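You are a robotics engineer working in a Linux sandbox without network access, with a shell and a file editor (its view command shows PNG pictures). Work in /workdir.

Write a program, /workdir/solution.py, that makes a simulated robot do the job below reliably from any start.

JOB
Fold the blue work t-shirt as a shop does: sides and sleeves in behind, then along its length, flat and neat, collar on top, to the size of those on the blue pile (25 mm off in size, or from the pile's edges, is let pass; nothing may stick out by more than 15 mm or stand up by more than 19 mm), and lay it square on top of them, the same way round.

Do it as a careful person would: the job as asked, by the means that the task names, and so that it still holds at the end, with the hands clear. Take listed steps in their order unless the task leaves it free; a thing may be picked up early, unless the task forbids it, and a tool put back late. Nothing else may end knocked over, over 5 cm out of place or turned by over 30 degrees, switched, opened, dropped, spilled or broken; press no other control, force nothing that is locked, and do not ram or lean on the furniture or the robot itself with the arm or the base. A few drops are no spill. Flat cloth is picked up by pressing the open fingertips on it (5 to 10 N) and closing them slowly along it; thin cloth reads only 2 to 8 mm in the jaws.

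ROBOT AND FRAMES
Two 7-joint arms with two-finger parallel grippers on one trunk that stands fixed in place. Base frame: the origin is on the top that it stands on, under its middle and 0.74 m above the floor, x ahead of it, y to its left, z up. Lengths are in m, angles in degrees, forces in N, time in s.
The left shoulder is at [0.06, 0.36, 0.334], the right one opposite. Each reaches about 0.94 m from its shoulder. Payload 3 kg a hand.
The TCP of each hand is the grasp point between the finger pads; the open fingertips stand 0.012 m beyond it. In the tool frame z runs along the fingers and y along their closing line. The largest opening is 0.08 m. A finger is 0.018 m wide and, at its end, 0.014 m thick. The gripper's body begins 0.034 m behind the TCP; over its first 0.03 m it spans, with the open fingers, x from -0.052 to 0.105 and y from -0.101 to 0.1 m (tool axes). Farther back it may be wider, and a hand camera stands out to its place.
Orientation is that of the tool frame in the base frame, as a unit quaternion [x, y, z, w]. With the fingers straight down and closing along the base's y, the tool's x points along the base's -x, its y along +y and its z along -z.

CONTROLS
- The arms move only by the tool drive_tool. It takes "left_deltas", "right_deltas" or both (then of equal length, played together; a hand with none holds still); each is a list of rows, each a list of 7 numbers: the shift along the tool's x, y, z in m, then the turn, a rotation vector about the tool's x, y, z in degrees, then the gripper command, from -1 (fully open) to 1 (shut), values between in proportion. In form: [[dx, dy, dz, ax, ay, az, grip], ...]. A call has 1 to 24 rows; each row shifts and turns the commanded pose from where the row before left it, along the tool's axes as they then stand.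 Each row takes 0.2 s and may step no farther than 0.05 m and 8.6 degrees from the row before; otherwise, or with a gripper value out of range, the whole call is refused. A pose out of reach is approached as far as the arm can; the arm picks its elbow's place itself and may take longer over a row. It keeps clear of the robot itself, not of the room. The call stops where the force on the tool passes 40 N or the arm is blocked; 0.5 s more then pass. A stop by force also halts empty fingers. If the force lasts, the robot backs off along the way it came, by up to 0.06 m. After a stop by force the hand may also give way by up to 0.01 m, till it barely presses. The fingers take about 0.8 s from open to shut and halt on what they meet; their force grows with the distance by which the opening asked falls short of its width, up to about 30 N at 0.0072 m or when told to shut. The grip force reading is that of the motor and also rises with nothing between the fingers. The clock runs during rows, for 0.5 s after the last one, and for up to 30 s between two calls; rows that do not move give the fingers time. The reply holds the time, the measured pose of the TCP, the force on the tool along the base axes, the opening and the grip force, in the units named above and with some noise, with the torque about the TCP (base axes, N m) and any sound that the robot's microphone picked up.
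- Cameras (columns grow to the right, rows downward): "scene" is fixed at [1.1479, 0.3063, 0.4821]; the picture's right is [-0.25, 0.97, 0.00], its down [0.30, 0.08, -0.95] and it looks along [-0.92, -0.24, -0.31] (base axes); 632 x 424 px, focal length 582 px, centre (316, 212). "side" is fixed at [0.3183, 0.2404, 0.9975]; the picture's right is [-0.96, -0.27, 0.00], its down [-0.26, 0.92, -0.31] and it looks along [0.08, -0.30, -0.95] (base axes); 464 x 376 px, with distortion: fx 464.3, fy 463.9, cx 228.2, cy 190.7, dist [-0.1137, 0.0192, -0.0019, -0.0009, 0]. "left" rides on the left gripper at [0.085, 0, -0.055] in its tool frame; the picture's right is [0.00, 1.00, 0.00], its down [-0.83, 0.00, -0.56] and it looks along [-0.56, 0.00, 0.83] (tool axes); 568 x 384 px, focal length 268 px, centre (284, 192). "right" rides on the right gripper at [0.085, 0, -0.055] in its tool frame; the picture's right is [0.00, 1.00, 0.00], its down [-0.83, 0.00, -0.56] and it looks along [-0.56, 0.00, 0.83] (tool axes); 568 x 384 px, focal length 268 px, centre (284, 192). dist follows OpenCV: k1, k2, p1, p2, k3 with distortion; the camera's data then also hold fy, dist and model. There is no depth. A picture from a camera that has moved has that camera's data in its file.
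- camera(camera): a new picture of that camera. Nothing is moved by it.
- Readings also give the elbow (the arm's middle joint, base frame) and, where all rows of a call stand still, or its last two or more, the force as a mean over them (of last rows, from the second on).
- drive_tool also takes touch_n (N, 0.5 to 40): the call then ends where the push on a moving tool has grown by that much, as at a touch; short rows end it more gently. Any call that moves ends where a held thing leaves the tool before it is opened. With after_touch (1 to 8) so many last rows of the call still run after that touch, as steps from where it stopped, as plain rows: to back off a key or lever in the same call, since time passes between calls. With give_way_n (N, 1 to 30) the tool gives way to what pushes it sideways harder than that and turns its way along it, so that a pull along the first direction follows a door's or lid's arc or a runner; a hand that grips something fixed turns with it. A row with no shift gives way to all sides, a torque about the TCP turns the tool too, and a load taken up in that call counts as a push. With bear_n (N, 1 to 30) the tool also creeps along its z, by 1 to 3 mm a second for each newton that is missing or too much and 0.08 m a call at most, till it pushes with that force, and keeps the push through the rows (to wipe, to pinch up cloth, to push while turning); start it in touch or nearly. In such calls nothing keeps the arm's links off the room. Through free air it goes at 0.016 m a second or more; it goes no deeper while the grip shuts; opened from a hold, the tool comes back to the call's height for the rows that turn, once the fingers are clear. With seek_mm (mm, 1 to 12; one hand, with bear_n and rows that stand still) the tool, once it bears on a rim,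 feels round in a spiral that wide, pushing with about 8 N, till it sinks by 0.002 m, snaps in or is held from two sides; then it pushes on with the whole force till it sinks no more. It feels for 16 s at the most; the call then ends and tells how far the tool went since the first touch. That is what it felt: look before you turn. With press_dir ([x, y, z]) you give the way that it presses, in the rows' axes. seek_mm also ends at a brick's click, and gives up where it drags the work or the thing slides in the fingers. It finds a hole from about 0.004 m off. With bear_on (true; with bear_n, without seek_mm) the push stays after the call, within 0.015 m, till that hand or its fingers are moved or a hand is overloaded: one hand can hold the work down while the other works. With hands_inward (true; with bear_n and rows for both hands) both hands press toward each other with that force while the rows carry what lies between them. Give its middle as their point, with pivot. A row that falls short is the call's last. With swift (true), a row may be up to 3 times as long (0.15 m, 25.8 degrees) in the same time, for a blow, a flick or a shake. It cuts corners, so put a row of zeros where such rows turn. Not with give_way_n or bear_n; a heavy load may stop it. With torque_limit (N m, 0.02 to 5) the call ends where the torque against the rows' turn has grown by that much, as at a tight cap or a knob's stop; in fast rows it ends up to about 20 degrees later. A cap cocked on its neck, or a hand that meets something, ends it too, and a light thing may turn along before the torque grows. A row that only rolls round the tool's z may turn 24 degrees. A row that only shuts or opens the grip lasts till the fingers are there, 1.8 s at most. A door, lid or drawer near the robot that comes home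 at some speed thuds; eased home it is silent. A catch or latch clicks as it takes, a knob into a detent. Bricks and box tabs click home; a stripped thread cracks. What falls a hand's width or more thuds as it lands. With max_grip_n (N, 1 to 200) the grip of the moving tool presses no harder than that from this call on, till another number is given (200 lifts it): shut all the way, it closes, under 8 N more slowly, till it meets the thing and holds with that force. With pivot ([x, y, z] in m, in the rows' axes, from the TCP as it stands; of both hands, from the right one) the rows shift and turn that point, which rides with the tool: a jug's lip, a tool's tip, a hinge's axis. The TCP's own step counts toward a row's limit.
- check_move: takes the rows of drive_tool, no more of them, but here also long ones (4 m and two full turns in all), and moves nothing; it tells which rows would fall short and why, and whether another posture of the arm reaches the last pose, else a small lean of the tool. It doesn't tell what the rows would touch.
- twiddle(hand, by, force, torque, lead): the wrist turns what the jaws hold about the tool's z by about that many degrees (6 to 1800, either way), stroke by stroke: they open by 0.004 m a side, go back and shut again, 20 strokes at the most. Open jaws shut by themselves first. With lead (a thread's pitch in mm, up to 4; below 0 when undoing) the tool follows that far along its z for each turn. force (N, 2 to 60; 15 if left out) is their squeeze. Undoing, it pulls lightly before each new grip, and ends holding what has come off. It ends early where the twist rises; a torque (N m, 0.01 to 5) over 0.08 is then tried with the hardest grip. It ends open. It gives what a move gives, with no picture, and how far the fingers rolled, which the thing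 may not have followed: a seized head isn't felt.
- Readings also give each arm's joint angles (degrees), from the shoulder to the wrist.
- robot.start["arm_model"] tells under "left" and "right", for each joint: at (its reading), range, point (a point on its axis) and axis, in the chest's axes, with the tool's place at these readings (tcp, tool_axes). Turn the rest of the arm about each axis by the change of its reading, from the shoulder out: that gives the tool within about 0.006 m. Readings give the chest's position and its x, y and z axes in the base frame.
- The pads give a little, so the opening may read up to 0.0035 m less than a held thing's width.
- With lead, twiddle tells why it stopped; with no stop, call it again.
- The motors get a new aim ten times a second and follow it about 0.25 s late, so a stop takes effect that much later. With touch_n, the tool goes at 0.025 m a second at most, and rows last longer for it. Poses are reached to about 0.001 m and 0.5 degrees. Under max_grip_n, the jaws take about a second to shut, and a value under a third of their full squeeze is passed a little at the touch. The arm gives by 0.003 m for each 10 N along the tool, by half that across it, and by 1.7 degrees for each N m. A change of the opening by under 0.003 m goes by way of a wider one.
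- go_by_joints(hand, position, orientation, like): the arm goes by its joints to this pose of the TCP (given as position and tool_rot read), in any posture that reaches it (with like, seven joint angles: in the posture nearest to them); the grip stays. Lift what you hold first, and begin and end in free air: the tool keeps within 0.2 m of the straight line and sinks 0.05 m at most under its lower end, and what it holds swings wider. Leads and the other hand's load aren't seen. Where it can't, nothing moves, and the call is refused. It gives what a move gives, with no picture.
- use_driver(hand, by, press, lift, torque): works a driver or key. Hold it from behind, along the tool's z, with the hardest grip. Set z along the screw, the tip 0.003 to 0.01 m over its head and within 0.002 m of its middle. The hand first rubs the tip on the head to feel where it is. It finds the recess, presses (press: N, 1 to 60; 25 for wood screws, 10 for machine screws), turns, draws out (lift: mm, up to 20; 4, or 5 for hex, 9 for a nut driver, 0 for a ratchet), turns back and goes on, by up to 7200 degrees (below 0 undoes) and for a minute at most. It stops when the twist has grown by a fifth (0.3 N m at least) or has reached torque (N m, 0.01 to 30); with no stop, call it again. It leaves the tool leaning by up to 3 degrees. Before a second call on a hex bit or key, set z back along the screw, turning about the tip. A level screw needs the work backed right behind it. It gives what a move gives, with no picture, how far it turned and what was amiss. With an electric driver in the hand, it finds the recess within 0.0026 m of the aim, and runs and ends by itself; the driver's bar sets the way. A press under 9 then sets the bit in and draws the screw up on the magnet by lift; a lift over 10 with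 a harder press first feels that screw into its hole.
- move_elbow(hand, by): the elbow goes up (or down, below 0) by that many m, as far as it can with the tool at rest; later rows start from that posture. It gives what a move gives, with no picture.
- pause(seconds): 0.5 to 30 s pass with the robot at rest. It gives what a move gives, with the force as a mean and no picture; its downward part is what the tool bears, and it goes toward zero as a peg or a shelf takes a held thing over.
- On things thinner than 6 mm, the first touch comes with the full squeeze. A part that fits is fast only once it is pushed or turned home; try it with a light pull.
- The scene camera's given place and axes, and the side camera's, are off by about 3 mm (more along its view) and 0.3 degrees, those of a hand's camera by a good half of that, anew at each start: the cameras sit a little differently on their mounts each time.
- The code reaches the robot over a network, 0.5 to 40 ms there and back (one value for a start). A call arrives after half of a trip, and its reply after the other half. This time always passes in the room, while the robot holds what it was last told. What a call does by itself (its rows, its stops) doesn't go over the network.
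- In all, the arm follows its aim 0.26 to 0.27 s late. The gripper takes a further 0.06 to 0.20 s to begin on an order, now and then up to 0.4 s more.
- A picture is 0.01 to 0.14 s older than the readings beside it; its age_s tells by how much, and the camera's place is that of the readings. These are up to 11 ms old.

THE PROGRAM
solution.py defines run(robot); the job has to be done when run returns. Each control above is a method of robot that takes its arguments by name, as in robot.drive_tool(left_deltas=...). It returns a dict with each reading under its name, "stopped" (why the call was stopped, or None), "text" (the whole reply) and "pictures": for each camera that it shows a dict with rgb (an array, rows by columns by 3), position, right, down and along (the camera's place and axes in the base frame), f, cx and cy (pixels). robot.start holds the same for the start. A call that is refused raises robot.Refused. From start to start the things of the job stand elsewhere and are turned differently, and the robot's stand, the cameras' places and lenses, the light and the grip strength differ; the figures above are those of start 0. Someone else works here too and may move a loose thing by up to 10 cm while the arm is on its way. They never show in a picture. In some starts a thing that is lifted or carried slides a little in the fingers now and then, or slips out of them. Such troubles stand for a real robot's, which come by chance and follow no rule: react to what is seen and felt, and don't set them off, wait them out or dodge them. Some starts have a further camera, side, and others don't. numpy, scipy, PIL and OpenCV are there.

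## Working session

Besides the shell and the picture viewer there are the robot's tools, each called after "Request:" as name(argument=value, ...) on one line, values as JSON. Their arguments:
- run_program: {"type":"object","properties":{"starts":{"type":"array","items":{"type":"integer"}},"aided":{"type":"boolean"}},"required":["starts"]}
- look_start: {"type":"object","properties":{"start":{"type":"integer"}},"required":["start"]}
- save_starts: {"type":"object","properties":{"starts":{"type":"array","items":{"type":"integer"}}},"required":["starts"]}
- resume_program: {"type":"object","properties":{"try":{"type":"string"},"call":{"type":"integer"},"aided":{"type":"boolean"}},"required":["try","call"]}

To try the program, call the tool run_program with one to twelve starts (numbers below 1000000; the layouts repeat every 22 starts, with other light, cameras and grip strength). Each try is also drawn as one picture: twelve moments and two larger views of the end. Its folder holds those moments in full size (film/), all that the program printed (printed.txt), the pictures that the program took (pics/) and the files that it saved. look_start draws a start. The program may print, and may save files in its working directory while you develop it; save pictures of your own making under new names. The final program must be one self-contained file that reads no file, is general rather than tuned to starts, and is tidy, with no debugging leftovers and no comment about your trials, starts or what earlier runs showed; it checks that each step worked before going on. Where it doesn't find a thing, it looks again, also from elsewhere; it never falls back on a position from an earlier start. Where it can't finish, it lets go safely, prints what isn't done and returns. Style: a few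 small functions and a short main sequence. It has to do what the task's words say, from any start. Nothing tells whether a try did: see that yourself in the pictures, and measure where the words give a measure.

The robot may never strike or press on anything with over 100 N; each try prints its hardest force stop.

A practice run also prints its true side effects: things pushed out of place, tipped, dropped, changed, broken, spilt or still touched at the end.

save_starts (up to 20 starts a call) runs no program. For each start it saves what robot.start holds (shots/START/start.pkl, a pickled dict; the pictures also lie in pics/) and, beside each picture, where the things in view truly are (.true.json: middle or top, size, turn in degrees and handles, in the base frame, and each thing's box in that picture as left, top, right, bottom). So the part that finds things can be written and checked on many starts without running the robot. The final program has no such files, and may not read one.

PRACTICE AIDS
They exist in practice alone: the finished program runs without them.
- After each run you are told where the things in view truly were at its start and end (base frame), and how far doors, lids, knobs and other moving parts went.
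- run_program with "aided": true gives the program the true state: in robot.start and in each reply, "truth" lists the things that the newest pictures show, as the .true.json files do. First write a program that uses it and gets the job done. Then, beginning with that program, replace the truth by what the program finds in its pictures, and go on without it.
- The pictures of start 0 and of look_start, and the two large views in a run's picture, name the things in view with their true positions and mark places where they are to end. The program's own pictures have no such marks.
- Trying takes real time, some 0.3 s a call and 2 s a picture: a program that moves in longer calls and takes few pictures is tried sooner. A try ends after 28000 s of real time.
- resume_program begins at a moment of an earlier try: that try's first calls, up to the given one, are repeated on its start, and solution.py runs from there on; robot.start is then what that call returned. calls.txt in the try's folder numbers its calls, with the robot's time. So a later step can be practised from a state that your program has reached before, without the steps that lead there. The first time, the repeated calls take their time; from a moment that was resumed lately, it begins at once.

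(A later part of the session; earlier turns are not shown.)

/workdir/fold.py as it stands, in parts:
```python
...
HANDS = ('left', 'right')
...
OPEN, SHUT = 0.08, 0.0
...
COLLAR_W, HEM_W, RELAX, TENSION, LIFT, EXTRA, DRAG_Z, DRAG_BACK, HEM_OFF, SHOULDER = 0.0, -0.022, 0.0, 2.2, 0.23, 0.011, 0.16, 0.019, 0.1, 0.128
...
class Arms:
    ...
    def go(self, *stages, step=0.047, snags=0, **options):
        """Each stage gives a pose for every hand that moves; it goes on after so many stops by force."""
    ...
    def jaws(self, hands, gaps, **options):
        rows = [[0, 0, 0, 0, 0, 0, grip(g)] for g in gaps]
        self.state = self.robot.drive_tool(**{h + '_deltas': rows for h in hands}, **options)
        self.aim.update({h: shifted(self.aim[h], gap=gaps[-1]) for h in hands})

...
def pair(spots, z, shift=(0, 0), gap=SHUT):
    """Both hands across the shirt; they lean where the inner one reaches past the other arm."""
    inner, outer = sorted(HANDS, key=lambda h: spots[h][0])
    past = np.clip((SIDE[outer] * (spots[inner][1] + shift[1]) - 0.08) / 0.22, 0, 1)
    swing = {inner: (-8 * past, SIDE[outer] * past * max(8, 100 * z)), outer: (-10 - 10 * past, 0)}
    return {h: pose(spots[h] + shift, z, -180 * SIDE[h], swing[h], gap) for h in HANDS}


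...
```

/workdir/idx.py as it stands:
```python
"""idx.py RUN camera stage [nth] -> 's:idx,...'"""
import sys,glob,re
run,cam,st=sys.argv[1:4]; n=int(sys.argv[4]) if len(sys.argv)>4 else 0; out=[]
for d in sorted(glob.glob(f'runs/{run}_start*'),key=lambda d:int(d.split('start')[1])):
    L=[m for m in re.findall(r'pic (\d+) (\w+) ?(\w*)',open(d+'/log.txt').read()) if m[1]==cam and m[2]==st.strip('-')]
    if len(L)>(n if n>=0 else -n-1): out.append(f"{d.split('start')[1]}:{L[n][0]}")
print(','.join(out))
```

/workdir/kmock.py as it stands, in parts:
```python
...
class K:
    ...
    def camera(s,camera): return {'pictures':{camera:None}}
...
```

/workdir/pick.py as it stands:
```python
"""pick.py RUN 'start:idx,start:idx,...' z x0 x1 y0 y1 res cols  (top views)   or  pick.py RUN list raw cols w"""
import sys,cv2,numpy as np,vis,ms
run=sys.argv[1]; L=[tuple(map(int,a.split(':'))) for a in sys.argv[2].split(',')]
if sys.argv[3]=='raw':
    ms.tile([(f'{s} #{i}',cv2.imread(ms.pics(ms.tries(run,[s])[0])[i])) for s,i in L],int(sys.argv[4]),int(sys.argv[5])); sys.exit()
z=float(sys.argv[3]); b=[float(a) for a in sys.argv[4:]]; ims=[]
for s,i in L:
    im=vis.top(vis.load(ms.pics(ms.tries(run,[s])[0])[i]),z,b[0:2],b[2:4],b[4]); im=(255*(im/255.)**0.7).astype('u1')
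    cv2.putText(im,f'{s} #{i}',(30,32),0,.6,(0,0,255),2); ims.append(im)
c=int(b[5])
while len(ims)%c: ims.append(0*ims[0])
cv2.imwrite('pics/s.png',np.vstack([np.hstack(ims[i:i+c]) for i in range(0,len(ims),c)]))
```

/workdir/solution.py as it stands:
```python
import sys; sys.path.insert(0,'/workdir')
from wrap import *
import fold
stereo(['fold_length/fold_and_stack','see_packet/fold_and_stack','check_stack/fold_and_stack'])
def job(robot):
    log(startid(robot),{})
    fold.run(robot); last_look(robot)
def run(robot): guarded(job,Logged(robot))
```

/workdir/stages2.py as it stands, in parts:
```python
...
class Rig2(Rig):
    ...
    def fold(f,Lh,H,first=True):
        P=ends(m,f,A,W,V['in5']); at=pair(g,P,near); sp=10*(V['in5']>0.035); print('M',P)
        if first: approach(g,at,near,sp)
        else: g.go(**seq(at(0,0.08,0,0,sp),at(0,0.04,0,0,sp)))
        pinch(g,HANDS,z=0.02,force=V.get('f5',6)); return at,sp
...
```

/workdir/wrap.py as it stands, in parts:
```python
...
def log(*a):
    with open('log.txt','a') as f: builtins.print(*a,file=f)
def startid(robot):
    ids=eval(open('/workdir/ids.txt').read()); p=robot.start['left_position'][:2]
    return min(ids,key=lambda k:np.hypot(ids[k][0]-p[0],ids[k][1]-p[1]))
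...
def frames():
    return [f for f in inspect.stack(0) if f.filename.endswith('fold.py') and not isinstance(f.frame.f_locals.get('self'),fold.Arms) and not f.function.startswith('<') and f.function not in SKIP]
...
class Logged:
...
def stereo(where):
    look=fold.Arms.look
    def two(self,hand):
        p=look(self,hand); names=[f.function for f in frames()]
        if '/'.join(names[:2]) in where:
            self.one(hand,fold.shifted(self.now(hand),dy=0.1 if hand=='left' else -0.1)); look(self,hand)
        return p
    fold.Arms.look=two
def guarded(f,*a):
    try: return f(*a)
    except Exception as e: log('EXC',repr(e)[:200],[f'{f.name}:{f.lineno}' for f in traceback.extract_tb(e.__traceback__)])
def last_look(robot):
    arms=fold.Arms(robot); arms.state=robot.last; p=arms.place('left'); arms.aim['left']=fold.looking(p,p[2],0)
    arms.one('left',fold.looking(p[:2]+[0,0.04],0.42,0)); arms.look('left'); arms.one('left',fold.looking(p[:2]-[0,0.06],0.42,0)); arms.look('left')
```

```bash
cd /workdir && cat > exp24.py <<'E'
import sys; sys.path.insert(0,'/workdir')
from wrap import *
import fold
from fold import HANDS,pair,SHUT
stereo(['fold_length/fold_and_stack','see_packet/fold_and_stack','check_stack/fold_and_stack'])
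G={0:'A',1:'B',2:'C',3:'A',4:'B',5:'C',6:'A',7:'B',8:'C',9:'A',10:'B',11:'C'}
mode=['A']; orig=fold.let_go
def let_go(arms):
    if 'lay_on_pile' not in [f.function for f in frames()]: return orig(arms)
    spots={h:arms.aim[h][:2]+[0,0.015] for h in HANDS}
    orig(arms)
    def note(t):
        arms.jaws(HANDS,[SHUT]*6); log('   AFTER',t); arms.robot.camera(camera='scene')
    def P(z,dx=0,dy=0): return pair(spots,z,(dx,dy))
    def pat(dx,dy=0):
        arms.go(P(0.105,dx,dy)); arms.go(P(0.064,dx,dy),step=0.015); arms.jaws(HANDS,[SHUT]*3,bear_n=5); arms.go(P(0.11,dx,dy),step=0.025); note(f'pat {dx} {dy}')
    def wipe(y0,y1,z):
        arms.go(P(0.105,0,y0)); arms.go(P(z,0,y0),P(z,0,y1),step=0.012); arms.go(P(0.11,0,y1),step=0.025); note(f'wipe {y0} {y1} {z}')
    note('base')
    if mode[0]=='A': pat(0); pat(0.04); pat(-0.04); pat(0,-0.04)
    if mode[0]=='B': wipe(-0.07,0.035,0.076); wipe(-0.05,0.035,0.069); pat(0)
    if mode[0]=='C': wipe(0,-0.06,0.074); wipe(0,-0.04,0.067); pat(0)
    arms.go(P(0.135))
fold.let_go=let_go
def job(robot):
    s=startid(robot); mode[0]=G.get(s,'A'); v=dict(HEM_OFF=0.11) if s%2 else {}; vars(fold).update(v)
    log(s,mode[0],v)
    fold.run(robot); last_look(robot)
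def run(robot): guarded(job,Logged(robot))
E
cp exp24.py solution.py; for s in 0 1 2; do python kmock.py $s 2>&1 | grep -E "TROUBLE|EXC|REFUSED|AFTER|not|lay_on|!" | tail -n 22 | cut -c1-130 | grep -v "^\[" ; done; rm -rf runs/999_*
```

```text
  pic 15 scene lay_on_pile:599
    ! ?? {'arms': '0.017 1-5 row3'} 
    ! ?? {'arms': '0.019 1-5 row0', 'postr': '0.018  row4'} 
    ! ?? {'arms': '0.019 0-5 row0', 'postr': '0.018  row0'} 
    ! ?? {'arms': '0.017 1-5 row3', 'postr': '0.019  row0'} 
    ! ?? {'arms': '0.017 1-5 row0'} 
   AFTER pat -0.04 0
  pic 16 scene lay_on_pile:599
   AFTER pat 0 -0.04
  pic 17 scene lay_on_pile:599
  pic 13 scene lay_on_pile:599
   AFTER wipe -0.07 0.035 0.076
  pic 14 scene lay_on_pile:599
   AFTER wipe -0.05 0.035 0.069
  pic 15 scene lay_on_pile:599
   AFTER pat 0 0
  pic 16 scene lay_on_pile:599
  pic 13 scene lay_on_pile:599
   AFTER wipe 0 -0.06 0.074
  pic 14 scene lay_on_pile:599
   AFTER wipe 0 -0.04 0.067
  pic 15 scene lay_on_pile:599
   AFTER pat 0 0
  pic 16 scene lay_on_pile:599
```

```bash
cd /workdir && sed -i 's/pat(-0.04); /pat(-0.028); /' exp24.py && cp exp24.py solution.py && python kmock.py 0 2>&1 | grep -E "TROUBLE|EXC|REFUSED|AFTER|not|!" | tail -n 6; rm -rf runs/999_*
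```

```text
    ! ?? {'limr': '0.000 q7 row0'} 
   AFTER base
   AFTER pat 0 0
   AFTER pat 0.04 0
   AFTER pat -0.028 0
   AFTER pat 0 -0.04
```

Request:
run_program(starts=[0,1,2,3,4,5,6,7,8,9,10,11], aided=true)

```text
start 0: the program ran to its end; ended at 284 s after 144 calls; force stops 0; side effects: none; picture: runs/031_start0/film.png
truly, at the start (base frame, m): blue work t-shirt middle [0.313, 0.057, 0.016], its own corners (two of the hem, then the upper outer ends) [[0.307, -0.207, 0.002], [0.347, 0.244, 0.002], [0.387, 0.236, 0.029], [0.187, -0.102, 0.001]], the middle of its top edge [0.14, 0.18, 0.002], 45% lying open; folded work t-shirt middle [0.305, 0.6, 0.029], turned 96.0 degrees; folded work t-shirt middle [0.291, 0.588, 0.009], turned 94.0 degrees
truly, at the end (base frame, m): blue work t-shirt middle [0.327, 0.601, 0.049], its own corners (two of the hem, then the upper outer ends) [[0.247, 0.486, 0.042], [0.211, 0.645, 0.049], [0.23, 0.554, 0.044], [0.255, 0.61, 0.054]], the middle of its top edge [0.126, 0.577, 0.041], 34% lying open; folded work t-shirt middle [0.298, 0.587, 0.009], turned 97.0 degrees

start 1: the program ran to its end; ended at 268 s after 136 calls; force stops 0; side effects: none; picture: runs/031_start1/film.png
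truly, at the start (base frame, m): blue work t-shirt middle [0.343, 0.13, 0.016], its own corners (two of the hem, then the upper outer ends) [[0.287, -0.128, 0.002], [0.412, 0.307, 0.002], [0.45, 0.292, 0.029], [0.19, -0.001, 0.001]], the middle of its top edge [0.197, 0.284, 0.002], 45% lying open; folded work t-shirt middle [0.267, 0.69, 0.029], turned 104.0 degrees; folded work t-shirt middle [0.255, 0.679, 0.009], turned 101.0 degrees
truly, at the end (base frame, m): blue work t-shirt middle [0.274, 0.696, 0.05], its own corners (two of the hem, then the upper outer ends) [[0.207, 0.603, 0.052], [0.146, 0.719, 0.046], [0.192, 0.624, 0.049], [0.196, 0.705, 0.054]], the middle of its top edge [0.084, 0.65, 0.041], 32% lying open; folded work t-shirt middle [0.249, 0.692, 0.029], turned 105.0 degrees; folded work t-shirt middle [0.245, 0.69, 0.009], turned 105.0 degrees

start 2: the program ran to its end; ended at 268 s after 135 calls; force stops 0; side effects: none; picture: runs/031_start2/film.png
truly, at the start (base frame, m): blue work t-shirt middle [0.349, 0.15, 0.016], its own corners (two of the hem, then the upper outer ends) [[0.364, -0.114, 0.002], [0.367, 0.339, 0.002], [0.408, 0.335, 0.029], [0.237, -0.018, 0.001]], the middle of its top edge [0.166, 0.258, 0.002], 45% lying open; folded work t-shirt middle [0.201, 0.612, 0.029], turned 91.0 degrees; folded work t-shirt middle [0.184, 0.607, 0.009], turned 88.0 degrees
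truly, at the end (base frame, m): blue work t-shirt middle [0.227, 0.605, 0.05], its own corners (two of the hem, then the upper outer ends) [[0.129, 0.534, 0.043], [0.107, 0.638, 0.045], [0.146, 0.559, 0.045], [0.147, 0.651, 0.061]], the middle of its top edge [0.03, 0.598, 0.041], 31% lying open; folded work t-shirt middle [0.206, 0.608, 0.029], turned 92.0 degrees; folded work t-shirt middle [0.199, 0.604, 0.009], turned 91.0 degrees

start 3: the program ran to its end; ended at 283 s after 142 calls; force stops 0; side effects: none; picture: runs/031_start3/film.png
truly, at the start (base frame, m): blue work t-shirt middle [0.351, 0.114, 0.016], its own corners (two of the hem, then the upper outer ends) [[0.356, -0.15, 0.002], [0.377, 0.302, 0.002], [0.417, 0.297, 0.029], [0.232, -0.05, 0.001]], the middle of its top edge [0.173, 0.229, 0.002], 45% lying open; folded work t-shirt middle [0.234, 0.637, 0.029], turned 100.0 degrees; folded work t-shirt middle [0.22, 0.622, 0.009], turned 98.0 degrees
truly, at the end (base frame, m): blue work t-shirt middle [0.238, 0.645, 0.049], its own corners (two of the hem, then the upper outer ends) [[0.135, 0.58, 0.043], [0.131, 0.675, 0.049], [0.169, 0.592, 0.044], [0.144, 0.67, 0.055]], the middle of its top edge [0.045, 0.6, 0.041], 32% lying open; folded work t-shirt middle [0.225, 0.64, 0.029], turned 102.0 degrees; folded work t-shirt middle [0.218, 0.635, 0.009], turned 101.0 degrees

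start 4: the program ran to its end; ended at 285 s after 136 calls; force stops 0; side effects: none; picture: runs/031_start4/film.png
truly, at the start (base frame, m): blue work t-shirt middle [0.348, 0.133, 0.016], its own corners (two of the hem, then the upper outer ends) [[0.319, -0.129, 0.002], [0.399, 0.317, 0.002], [0.438, 0.306, 0.029], [0.209, -0.014, 0.001]], the middle of its top edge [0.187, 0.271, 0.002], 45% lying open; folded work t-shirt middle [0.314, 0.7, 0.029], turned 82.0 degrees; folded work t-shirt middle [0.298, 0.701, 0.009], turned 79.0 degrees
truly, at the end (base frame, m): blue work t-shirt middle [0.317, 0.699, 0.051], its own corners (two of the hem, then the upper outer ends) [[0.204, 0.661, 0.046], [0.215, 0.774, 0.045], [0.226, 0.645, 0.049], [0.239, 0.742, 0.058]], the middle of its top edge [0.122, 0.735, 0.041], 31% lying open

start 5: the program ran to its end; ended at 280 s after 135 calls; force stops 0; side effects: none; picture: runs/031_start5/film.png
truly, at the start (base frame, m): blue work t-shirt middle [0.364, 0.05, 0.016], its own corners (two of the hem, then the upper outer ends) [[0.4, -0.212, 0.002], [0.367, 0.24, 0.002], [0.408, 0.239, 0.029], [0.265, -0.127, 0.001]], the middle of its top edge [0.173, 0.144, 0.002], 45% lying open
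truly, at the end (base frame, m): blue work t-shirt middle [0.283, 0.629, 0.05], its own corners (two of the hem, then the upper outer ends) [[0.21, 0.547, 0.048], [0.173, 0.678, 0.046], [0.206, 0.568, 0.046], [0.183, 0.661, 0.049]], the middle of its top edge [0.084, 0.606, 0.041], 32% lying open; folded work t-shirt middle [0.258, 0.626, 0.029], turned 99.0 degrees; folded work t-shirt middle [0.252, 0.617, 0.009], turned 98.0 degrees

start 6: the program ran to its end; ended at 285 s after 144 calls; force stops 0; side effects: none; picture: runs/031_start6/film.png
truly, at the start (base frame, m): blue work t-shirt middle [0.4, 0.058, 0.016], its own corners (two of the hem, then the upper outer ends) [[0.431, -0.204, 0.002], [0.407, 0.248, 0.002], [0.447, 0.246, 0.029], [0.298, -0.117, 0.001]], the middle of its top edge [0.211, 0.155, 0.002], 45% lying open; folded work t-shirt middle [0.306, 0.607, 0.029], turned 96.0 degrees; folded work t-shirt middle [0.292, 0.595, 0.009], turned 93.0 degrees
truly, at the end (base frame, m): blue work t-shirt middle [0.323, 0.611, 0.051], its own corners (two of the hem, then the upper outer ends) [[0.252, 0.538, 0.041], [0.233, 0.622, 0.05], [0.259, 0.567, 0.051], [0.228, 0.655, 0.063]], the middle of its top edge [0.114, 0.585, 0.041], 31% lying open; folded work t-shirt middle [0.294, 0.607, 0.029], turned 97.0 degrees; folded work t-shirt middle [0.288, 0.597, 0.009], turned 96.0 degrees

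start 7: the program ran to its end; ended at 281 s after 137 calls; force stops 2, the hardest at 40 N; side effects: none; picture: runs/031_start7/film.png
truly, at the start (base frame, m): blue work t-shirt middle [0.356, 0.062, 0.016], its own corners (two of the hem, then the upper outer ends) [[0.352, -0.202, 0.002], [0.388, 0.249, 0.002], [0.428, 0.242, 0.029], [0.231, -0.097, 0.001]], the middle of its top edge [0.182, 0.184, 0.002], 45% lying open; folded work t-shirt middle [0.258, 0.623, 0.029], turned 105.0 degrees; folded work t-shirt middle [0.246, 0.613, 0.009], turned 102.0 degrees
truly, at the end (base frame, m): blue work t-shirt middle [0.274, 0.624, 0.049], its own corners (two of the hem, then the upper outer ends) [[0.19, 0.517, 0.047], [0.143, 0.636, 0.048], [0.188, 0.567, 0.052], [0.186, 0.638, 0.052]], the middle of its top edge [0.101, 0.562, 0.041], 31% lying open; folded work t-shirt middle [0.245, 0.616, 0.029], turned 107.0 degrees; folded work t-shirt middle [0.241, 0.617, 0.009], turned 106.0 degrees

start 8: the program ran to its end; ended at 282 s after 136 calls; force stops 0; side effects: none; picture: runs/031_start8/film.png
truly, at the start (base frame, m): blue work t-shirt middle [0.357, 0.101, 0.016], its own corners (two of the hem, then the upper outer ends) [[0.377, -0.162, 0.002], [0.372, 0.29, 0.002], [0.412, 0.287, 0.029], [0.248, -0.069, 0.001]], the middle of its top edge [0.172, 0.206, 0.002], 45% lying open; folded work t-shirt middle [0.289, 0.683, 0.029], turned 87.0 degrees; folded work t-shirt middle [0.273, 0.684, 0.009], turned 84.0 degrees
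truly, at the end (base frame, m): blue work t-shirt middle [0.301, 0.677, 0.051], its own corners (two of the hem, then the upper outer ends) [[0.184, 0.604, 0.043], [0.205, 0.703, 0.049], [0.199, 0.63, 0.045], [0.234, 0.728, 0.056]], the middle of its top edge [0.107, 0.68, 0.041], 30% lying open; folded work t-shirt middle [0.277, 0.68, 0.029], turned 88.0 degrees; folded work t-shirt middle [0.269, 0.682, 0.009], turned 87.0 degrees

start 9: the program ran to its end; ended at 283 s after 145 calls; force stops 1, the hardest at 40 N; side effects: none; picture: runs/031_start9/film.png
truly, at the start (base frame, m): blue work t-shirt middle [0.353, 0.101, 0.016], its own corners (two of the hem, then the upper outer ends) [[0.381, -0.161, 0.002], [0.362, 0.291, 0.002], [0.403, 0.289, 0.029], [0.248, -0.072, 0.001]], the middle of its top edge [0.165, 0.201, 0.002], 45% lying open; folded work t-shirt middle [0.235, 0.641, 0.029], turned 94.0 degrees; folded work t-shirt middle [0.22, 0.632, 0.009], turned 92.0 degrees
truly, at the end (base frame, m): blue work t-shirt middle [0.236, 0.648, 0.05], its own corners (two of the hem, then the upper outer ends) [[0.14, 0.616, 0.046], [0.129, 0.693, 0.048], [0.156, 0.577, 0.05], [0.14, 0.702, 0.054]], the middle of its top edge [0.04, 0.644, 0.041], 30% lying open; folded work t-shirt middle [0.223, 0.641, 0.029], turned 95.0 degrees; folded work t-shirt middle [0.214, 0.633, 0.009], turned 94.0 degrees

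start 10: the program ran to its end; ended at 277 s after 136 calls; force stops 2, the hardest at 40 N; side effects: none; picture: runs/031_start10/film.png
truly, at the start (base frame, m): blue work t-shirt middle [0.36, 0.021, 0.016], its own corners (two of the hem, then the upper outer ends) [[0.341, -0.243, 0.002], [0.402, 0.206, 0.002], [0.442, 0.196, 0.029], [0.227, -0.132, 0.001]], the middle of its top edge [0.192, 0.151, 0.002], 45% lying open; folded work t-shirt middle [0.257, 0.619, 0.029], turned 89.0 degrees; folded work t-shirt middle [0.24, 0.617, 0.009], turned 87.0 degrees
truly, at the end (base frame, m): blue work t-shirt middle [0.264, 0.627, 0.049], its own corners (two of the hem, then the upper outer ends) [[0.146, 0.572, 0.044], [0.17, 0.696, 0.044], [0.172, 0.577, 0.049], [0.179, 0.673, 0.053]], the middle of its top edge [0.068, 0.649, 0.041], 32% lying open; folded work t-shirt middle [0.238, 0.627, 0.029], turned 89.0 degrees; folded work t-shirt middle [0.229, 0.629, 0.009], turned 87.0 degrees

start 11: the program ran to its end; ended at 271 s after 134 calls; force stops 0; side effects: none; picture: runs/031_start11/film.png
truly, at the start (base frame, m): blue work t-shirt middle [0.338, 0.137, 0.016], its own corners (two of the hem, then the upper outer ends) [[0.342, -0.127, 0.002], [0.364, 0.325, 0.002], [0.405, 0.319, 0.029], [0.219, -0.027, 0.001]], the middle of its top edge [0.16, 0.253, 0.002], 45% lying open; folded work t-shirt middle [0.202, 0.625, 0.029], turned 92.0 degrees; folded work t-shirt middle [0.185, 0.619, 0.009], turned 89.0 degrees
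truly, at the end (base frame, m): blue work t-shirt middle [0.218, 0.627, 0.051], its own corners (two of the hem, then the upper outer ends) [[0.114, 0.58, 0.043], [0.116, 0.667, 0.045], [0.138, 0.558, 0.052], [0.139, 0.674, 0.062]], the middle of its top edge [0.029, 0.632, 0.041], 29% lying open; folded work t-shirt middle [0.195, 0.625, 0.029], turned 93.0 degrees; folded work t-shirt middle [0.188, 0.62, 0.009], turned 92.0 degrees
```

```bash
cd /workdir && for s in 0 3 6 9 1 4 7 10 2 5 8 11; do d=runs/031_start$s; echo "== $(head -1 $d/log.txt)"; grep -E "TROUBLE|EXC|REFUSED" $d/log.txt | cut -c1-170; sed -n '/AFTER base/,$p' $d/log.txt | grep -oE "AFTER.*|top', [0-9.]+" | sed "s/top', 0.0//; s/AFTER/|/" | tr '\n' ' '; echo; done; python pick.py 031 $(python idx.py 031 right check_stack) 0.06 0.18 0.58 -0.02 0.46 0.00107 4 && cp pics/s.png pics/a.png && python pick.py 031 $(python idx.py 031 left see_packet) 0.015 0.18 0.58 -0.45 0.03 0.00107 4 && cp pics/s.png pics/b.png && Z0=0.039 python hm.py 031 $(python idx.py 031 left -) 0.0 0.54 0.4 0.92 0.0012 4 && cp pics/s.png pics/c.png; python pick.py 031 $(python idx.py 031 left fold_length) 0.008 0.12 0.6 -0.54 0.28 0.0018 4 && cp pics/s.png pics/d.png
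```

```text
== 0 A {}
| base 82 | pat 0 0 73 | pat 0.04 0 73 | pat -0.028 0 71 | pat 0 -0.04 71 71 71 71 71 71 7 7 7 
== 3 A {'HEM_OFF': 0.11}
| base 76 | pat 0 0 69 | pat 0.04 0 69 | pat -0.028 0 68 | pat 0 -0.04 69 69 69 69 68 68 68 68 68 
== 6 A {}
| base 83 | pat 0 0 76 | pat 0.04 0 76 | pat -0.028 0 77 | pat 0 -0.04 76 76 76 76 77 77 77 77 77 
== 9 A {'HEM_OFF': 0.11}
| base 81 | pat 0 0 7 | pat 0.04 0 7 | pat -0.028 0 68 | pat 0 -0.04 68 68 68 68 68 68 68 68 68 
== 1 B {'HEM_OFF': 0.11}
| base 73 | wipe -0.07 0.035 0.076 73 | wipe -0.05 0.035 0.069 72 | pat 0 0 72 72 72 72 72 73 72 72 72 
== 4 B {}
| base 78 | wipe -0.07 0.035 0.076 75 | wipe -0.05 0.035 0.069 73 | pat 0 0 73 73 73 73 73 73 73 73 73 
== 7 B {'HEM_OFF': 0.11}
| base 81 | wipe -0.07 0.035 0.076 76 | wipe -0.05 0.035 0.069 74 | pat 0 0 74 74 74 74 74 74 74 74 74 
== 10 B {}
| base 82 | wipe -0.07 0.035 0.076 73 | wipe -0.05 0.035 0.069 73 | pat 0 0 72 72 72 72 72 72 72 72 72 
== 2 C {}
| base 83 | wipe 0 -0.06 0.074 77 | wipe 0 -0.04 0.067 82 | pat 0 0 82 82 82 82 79 78 77 77 77 
== 5 C {'HEM_OFF': 0.11}
| base 8 | wipe 0 -0.06 0.074 78 | wipe 0 -0.04 0.067 79 | pat 0 0 79 79 79 79 76 76 76 76 76 
== 8 C {}
| base 79 | wipe 0 -0.06 0.074 8 | wipe 0 -0.04 0.067 84 | pat 0 0 83 83 83 83 83 83 82 82 82 
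== 11 C {'HEM_OFF': 0.11}
| base 8 | wipe 0 -0.06 0.074 79 | wipe 0 -0.04 0.067 89 | pat 0 0 88 88 88 88 87 87 87 87 87 
```

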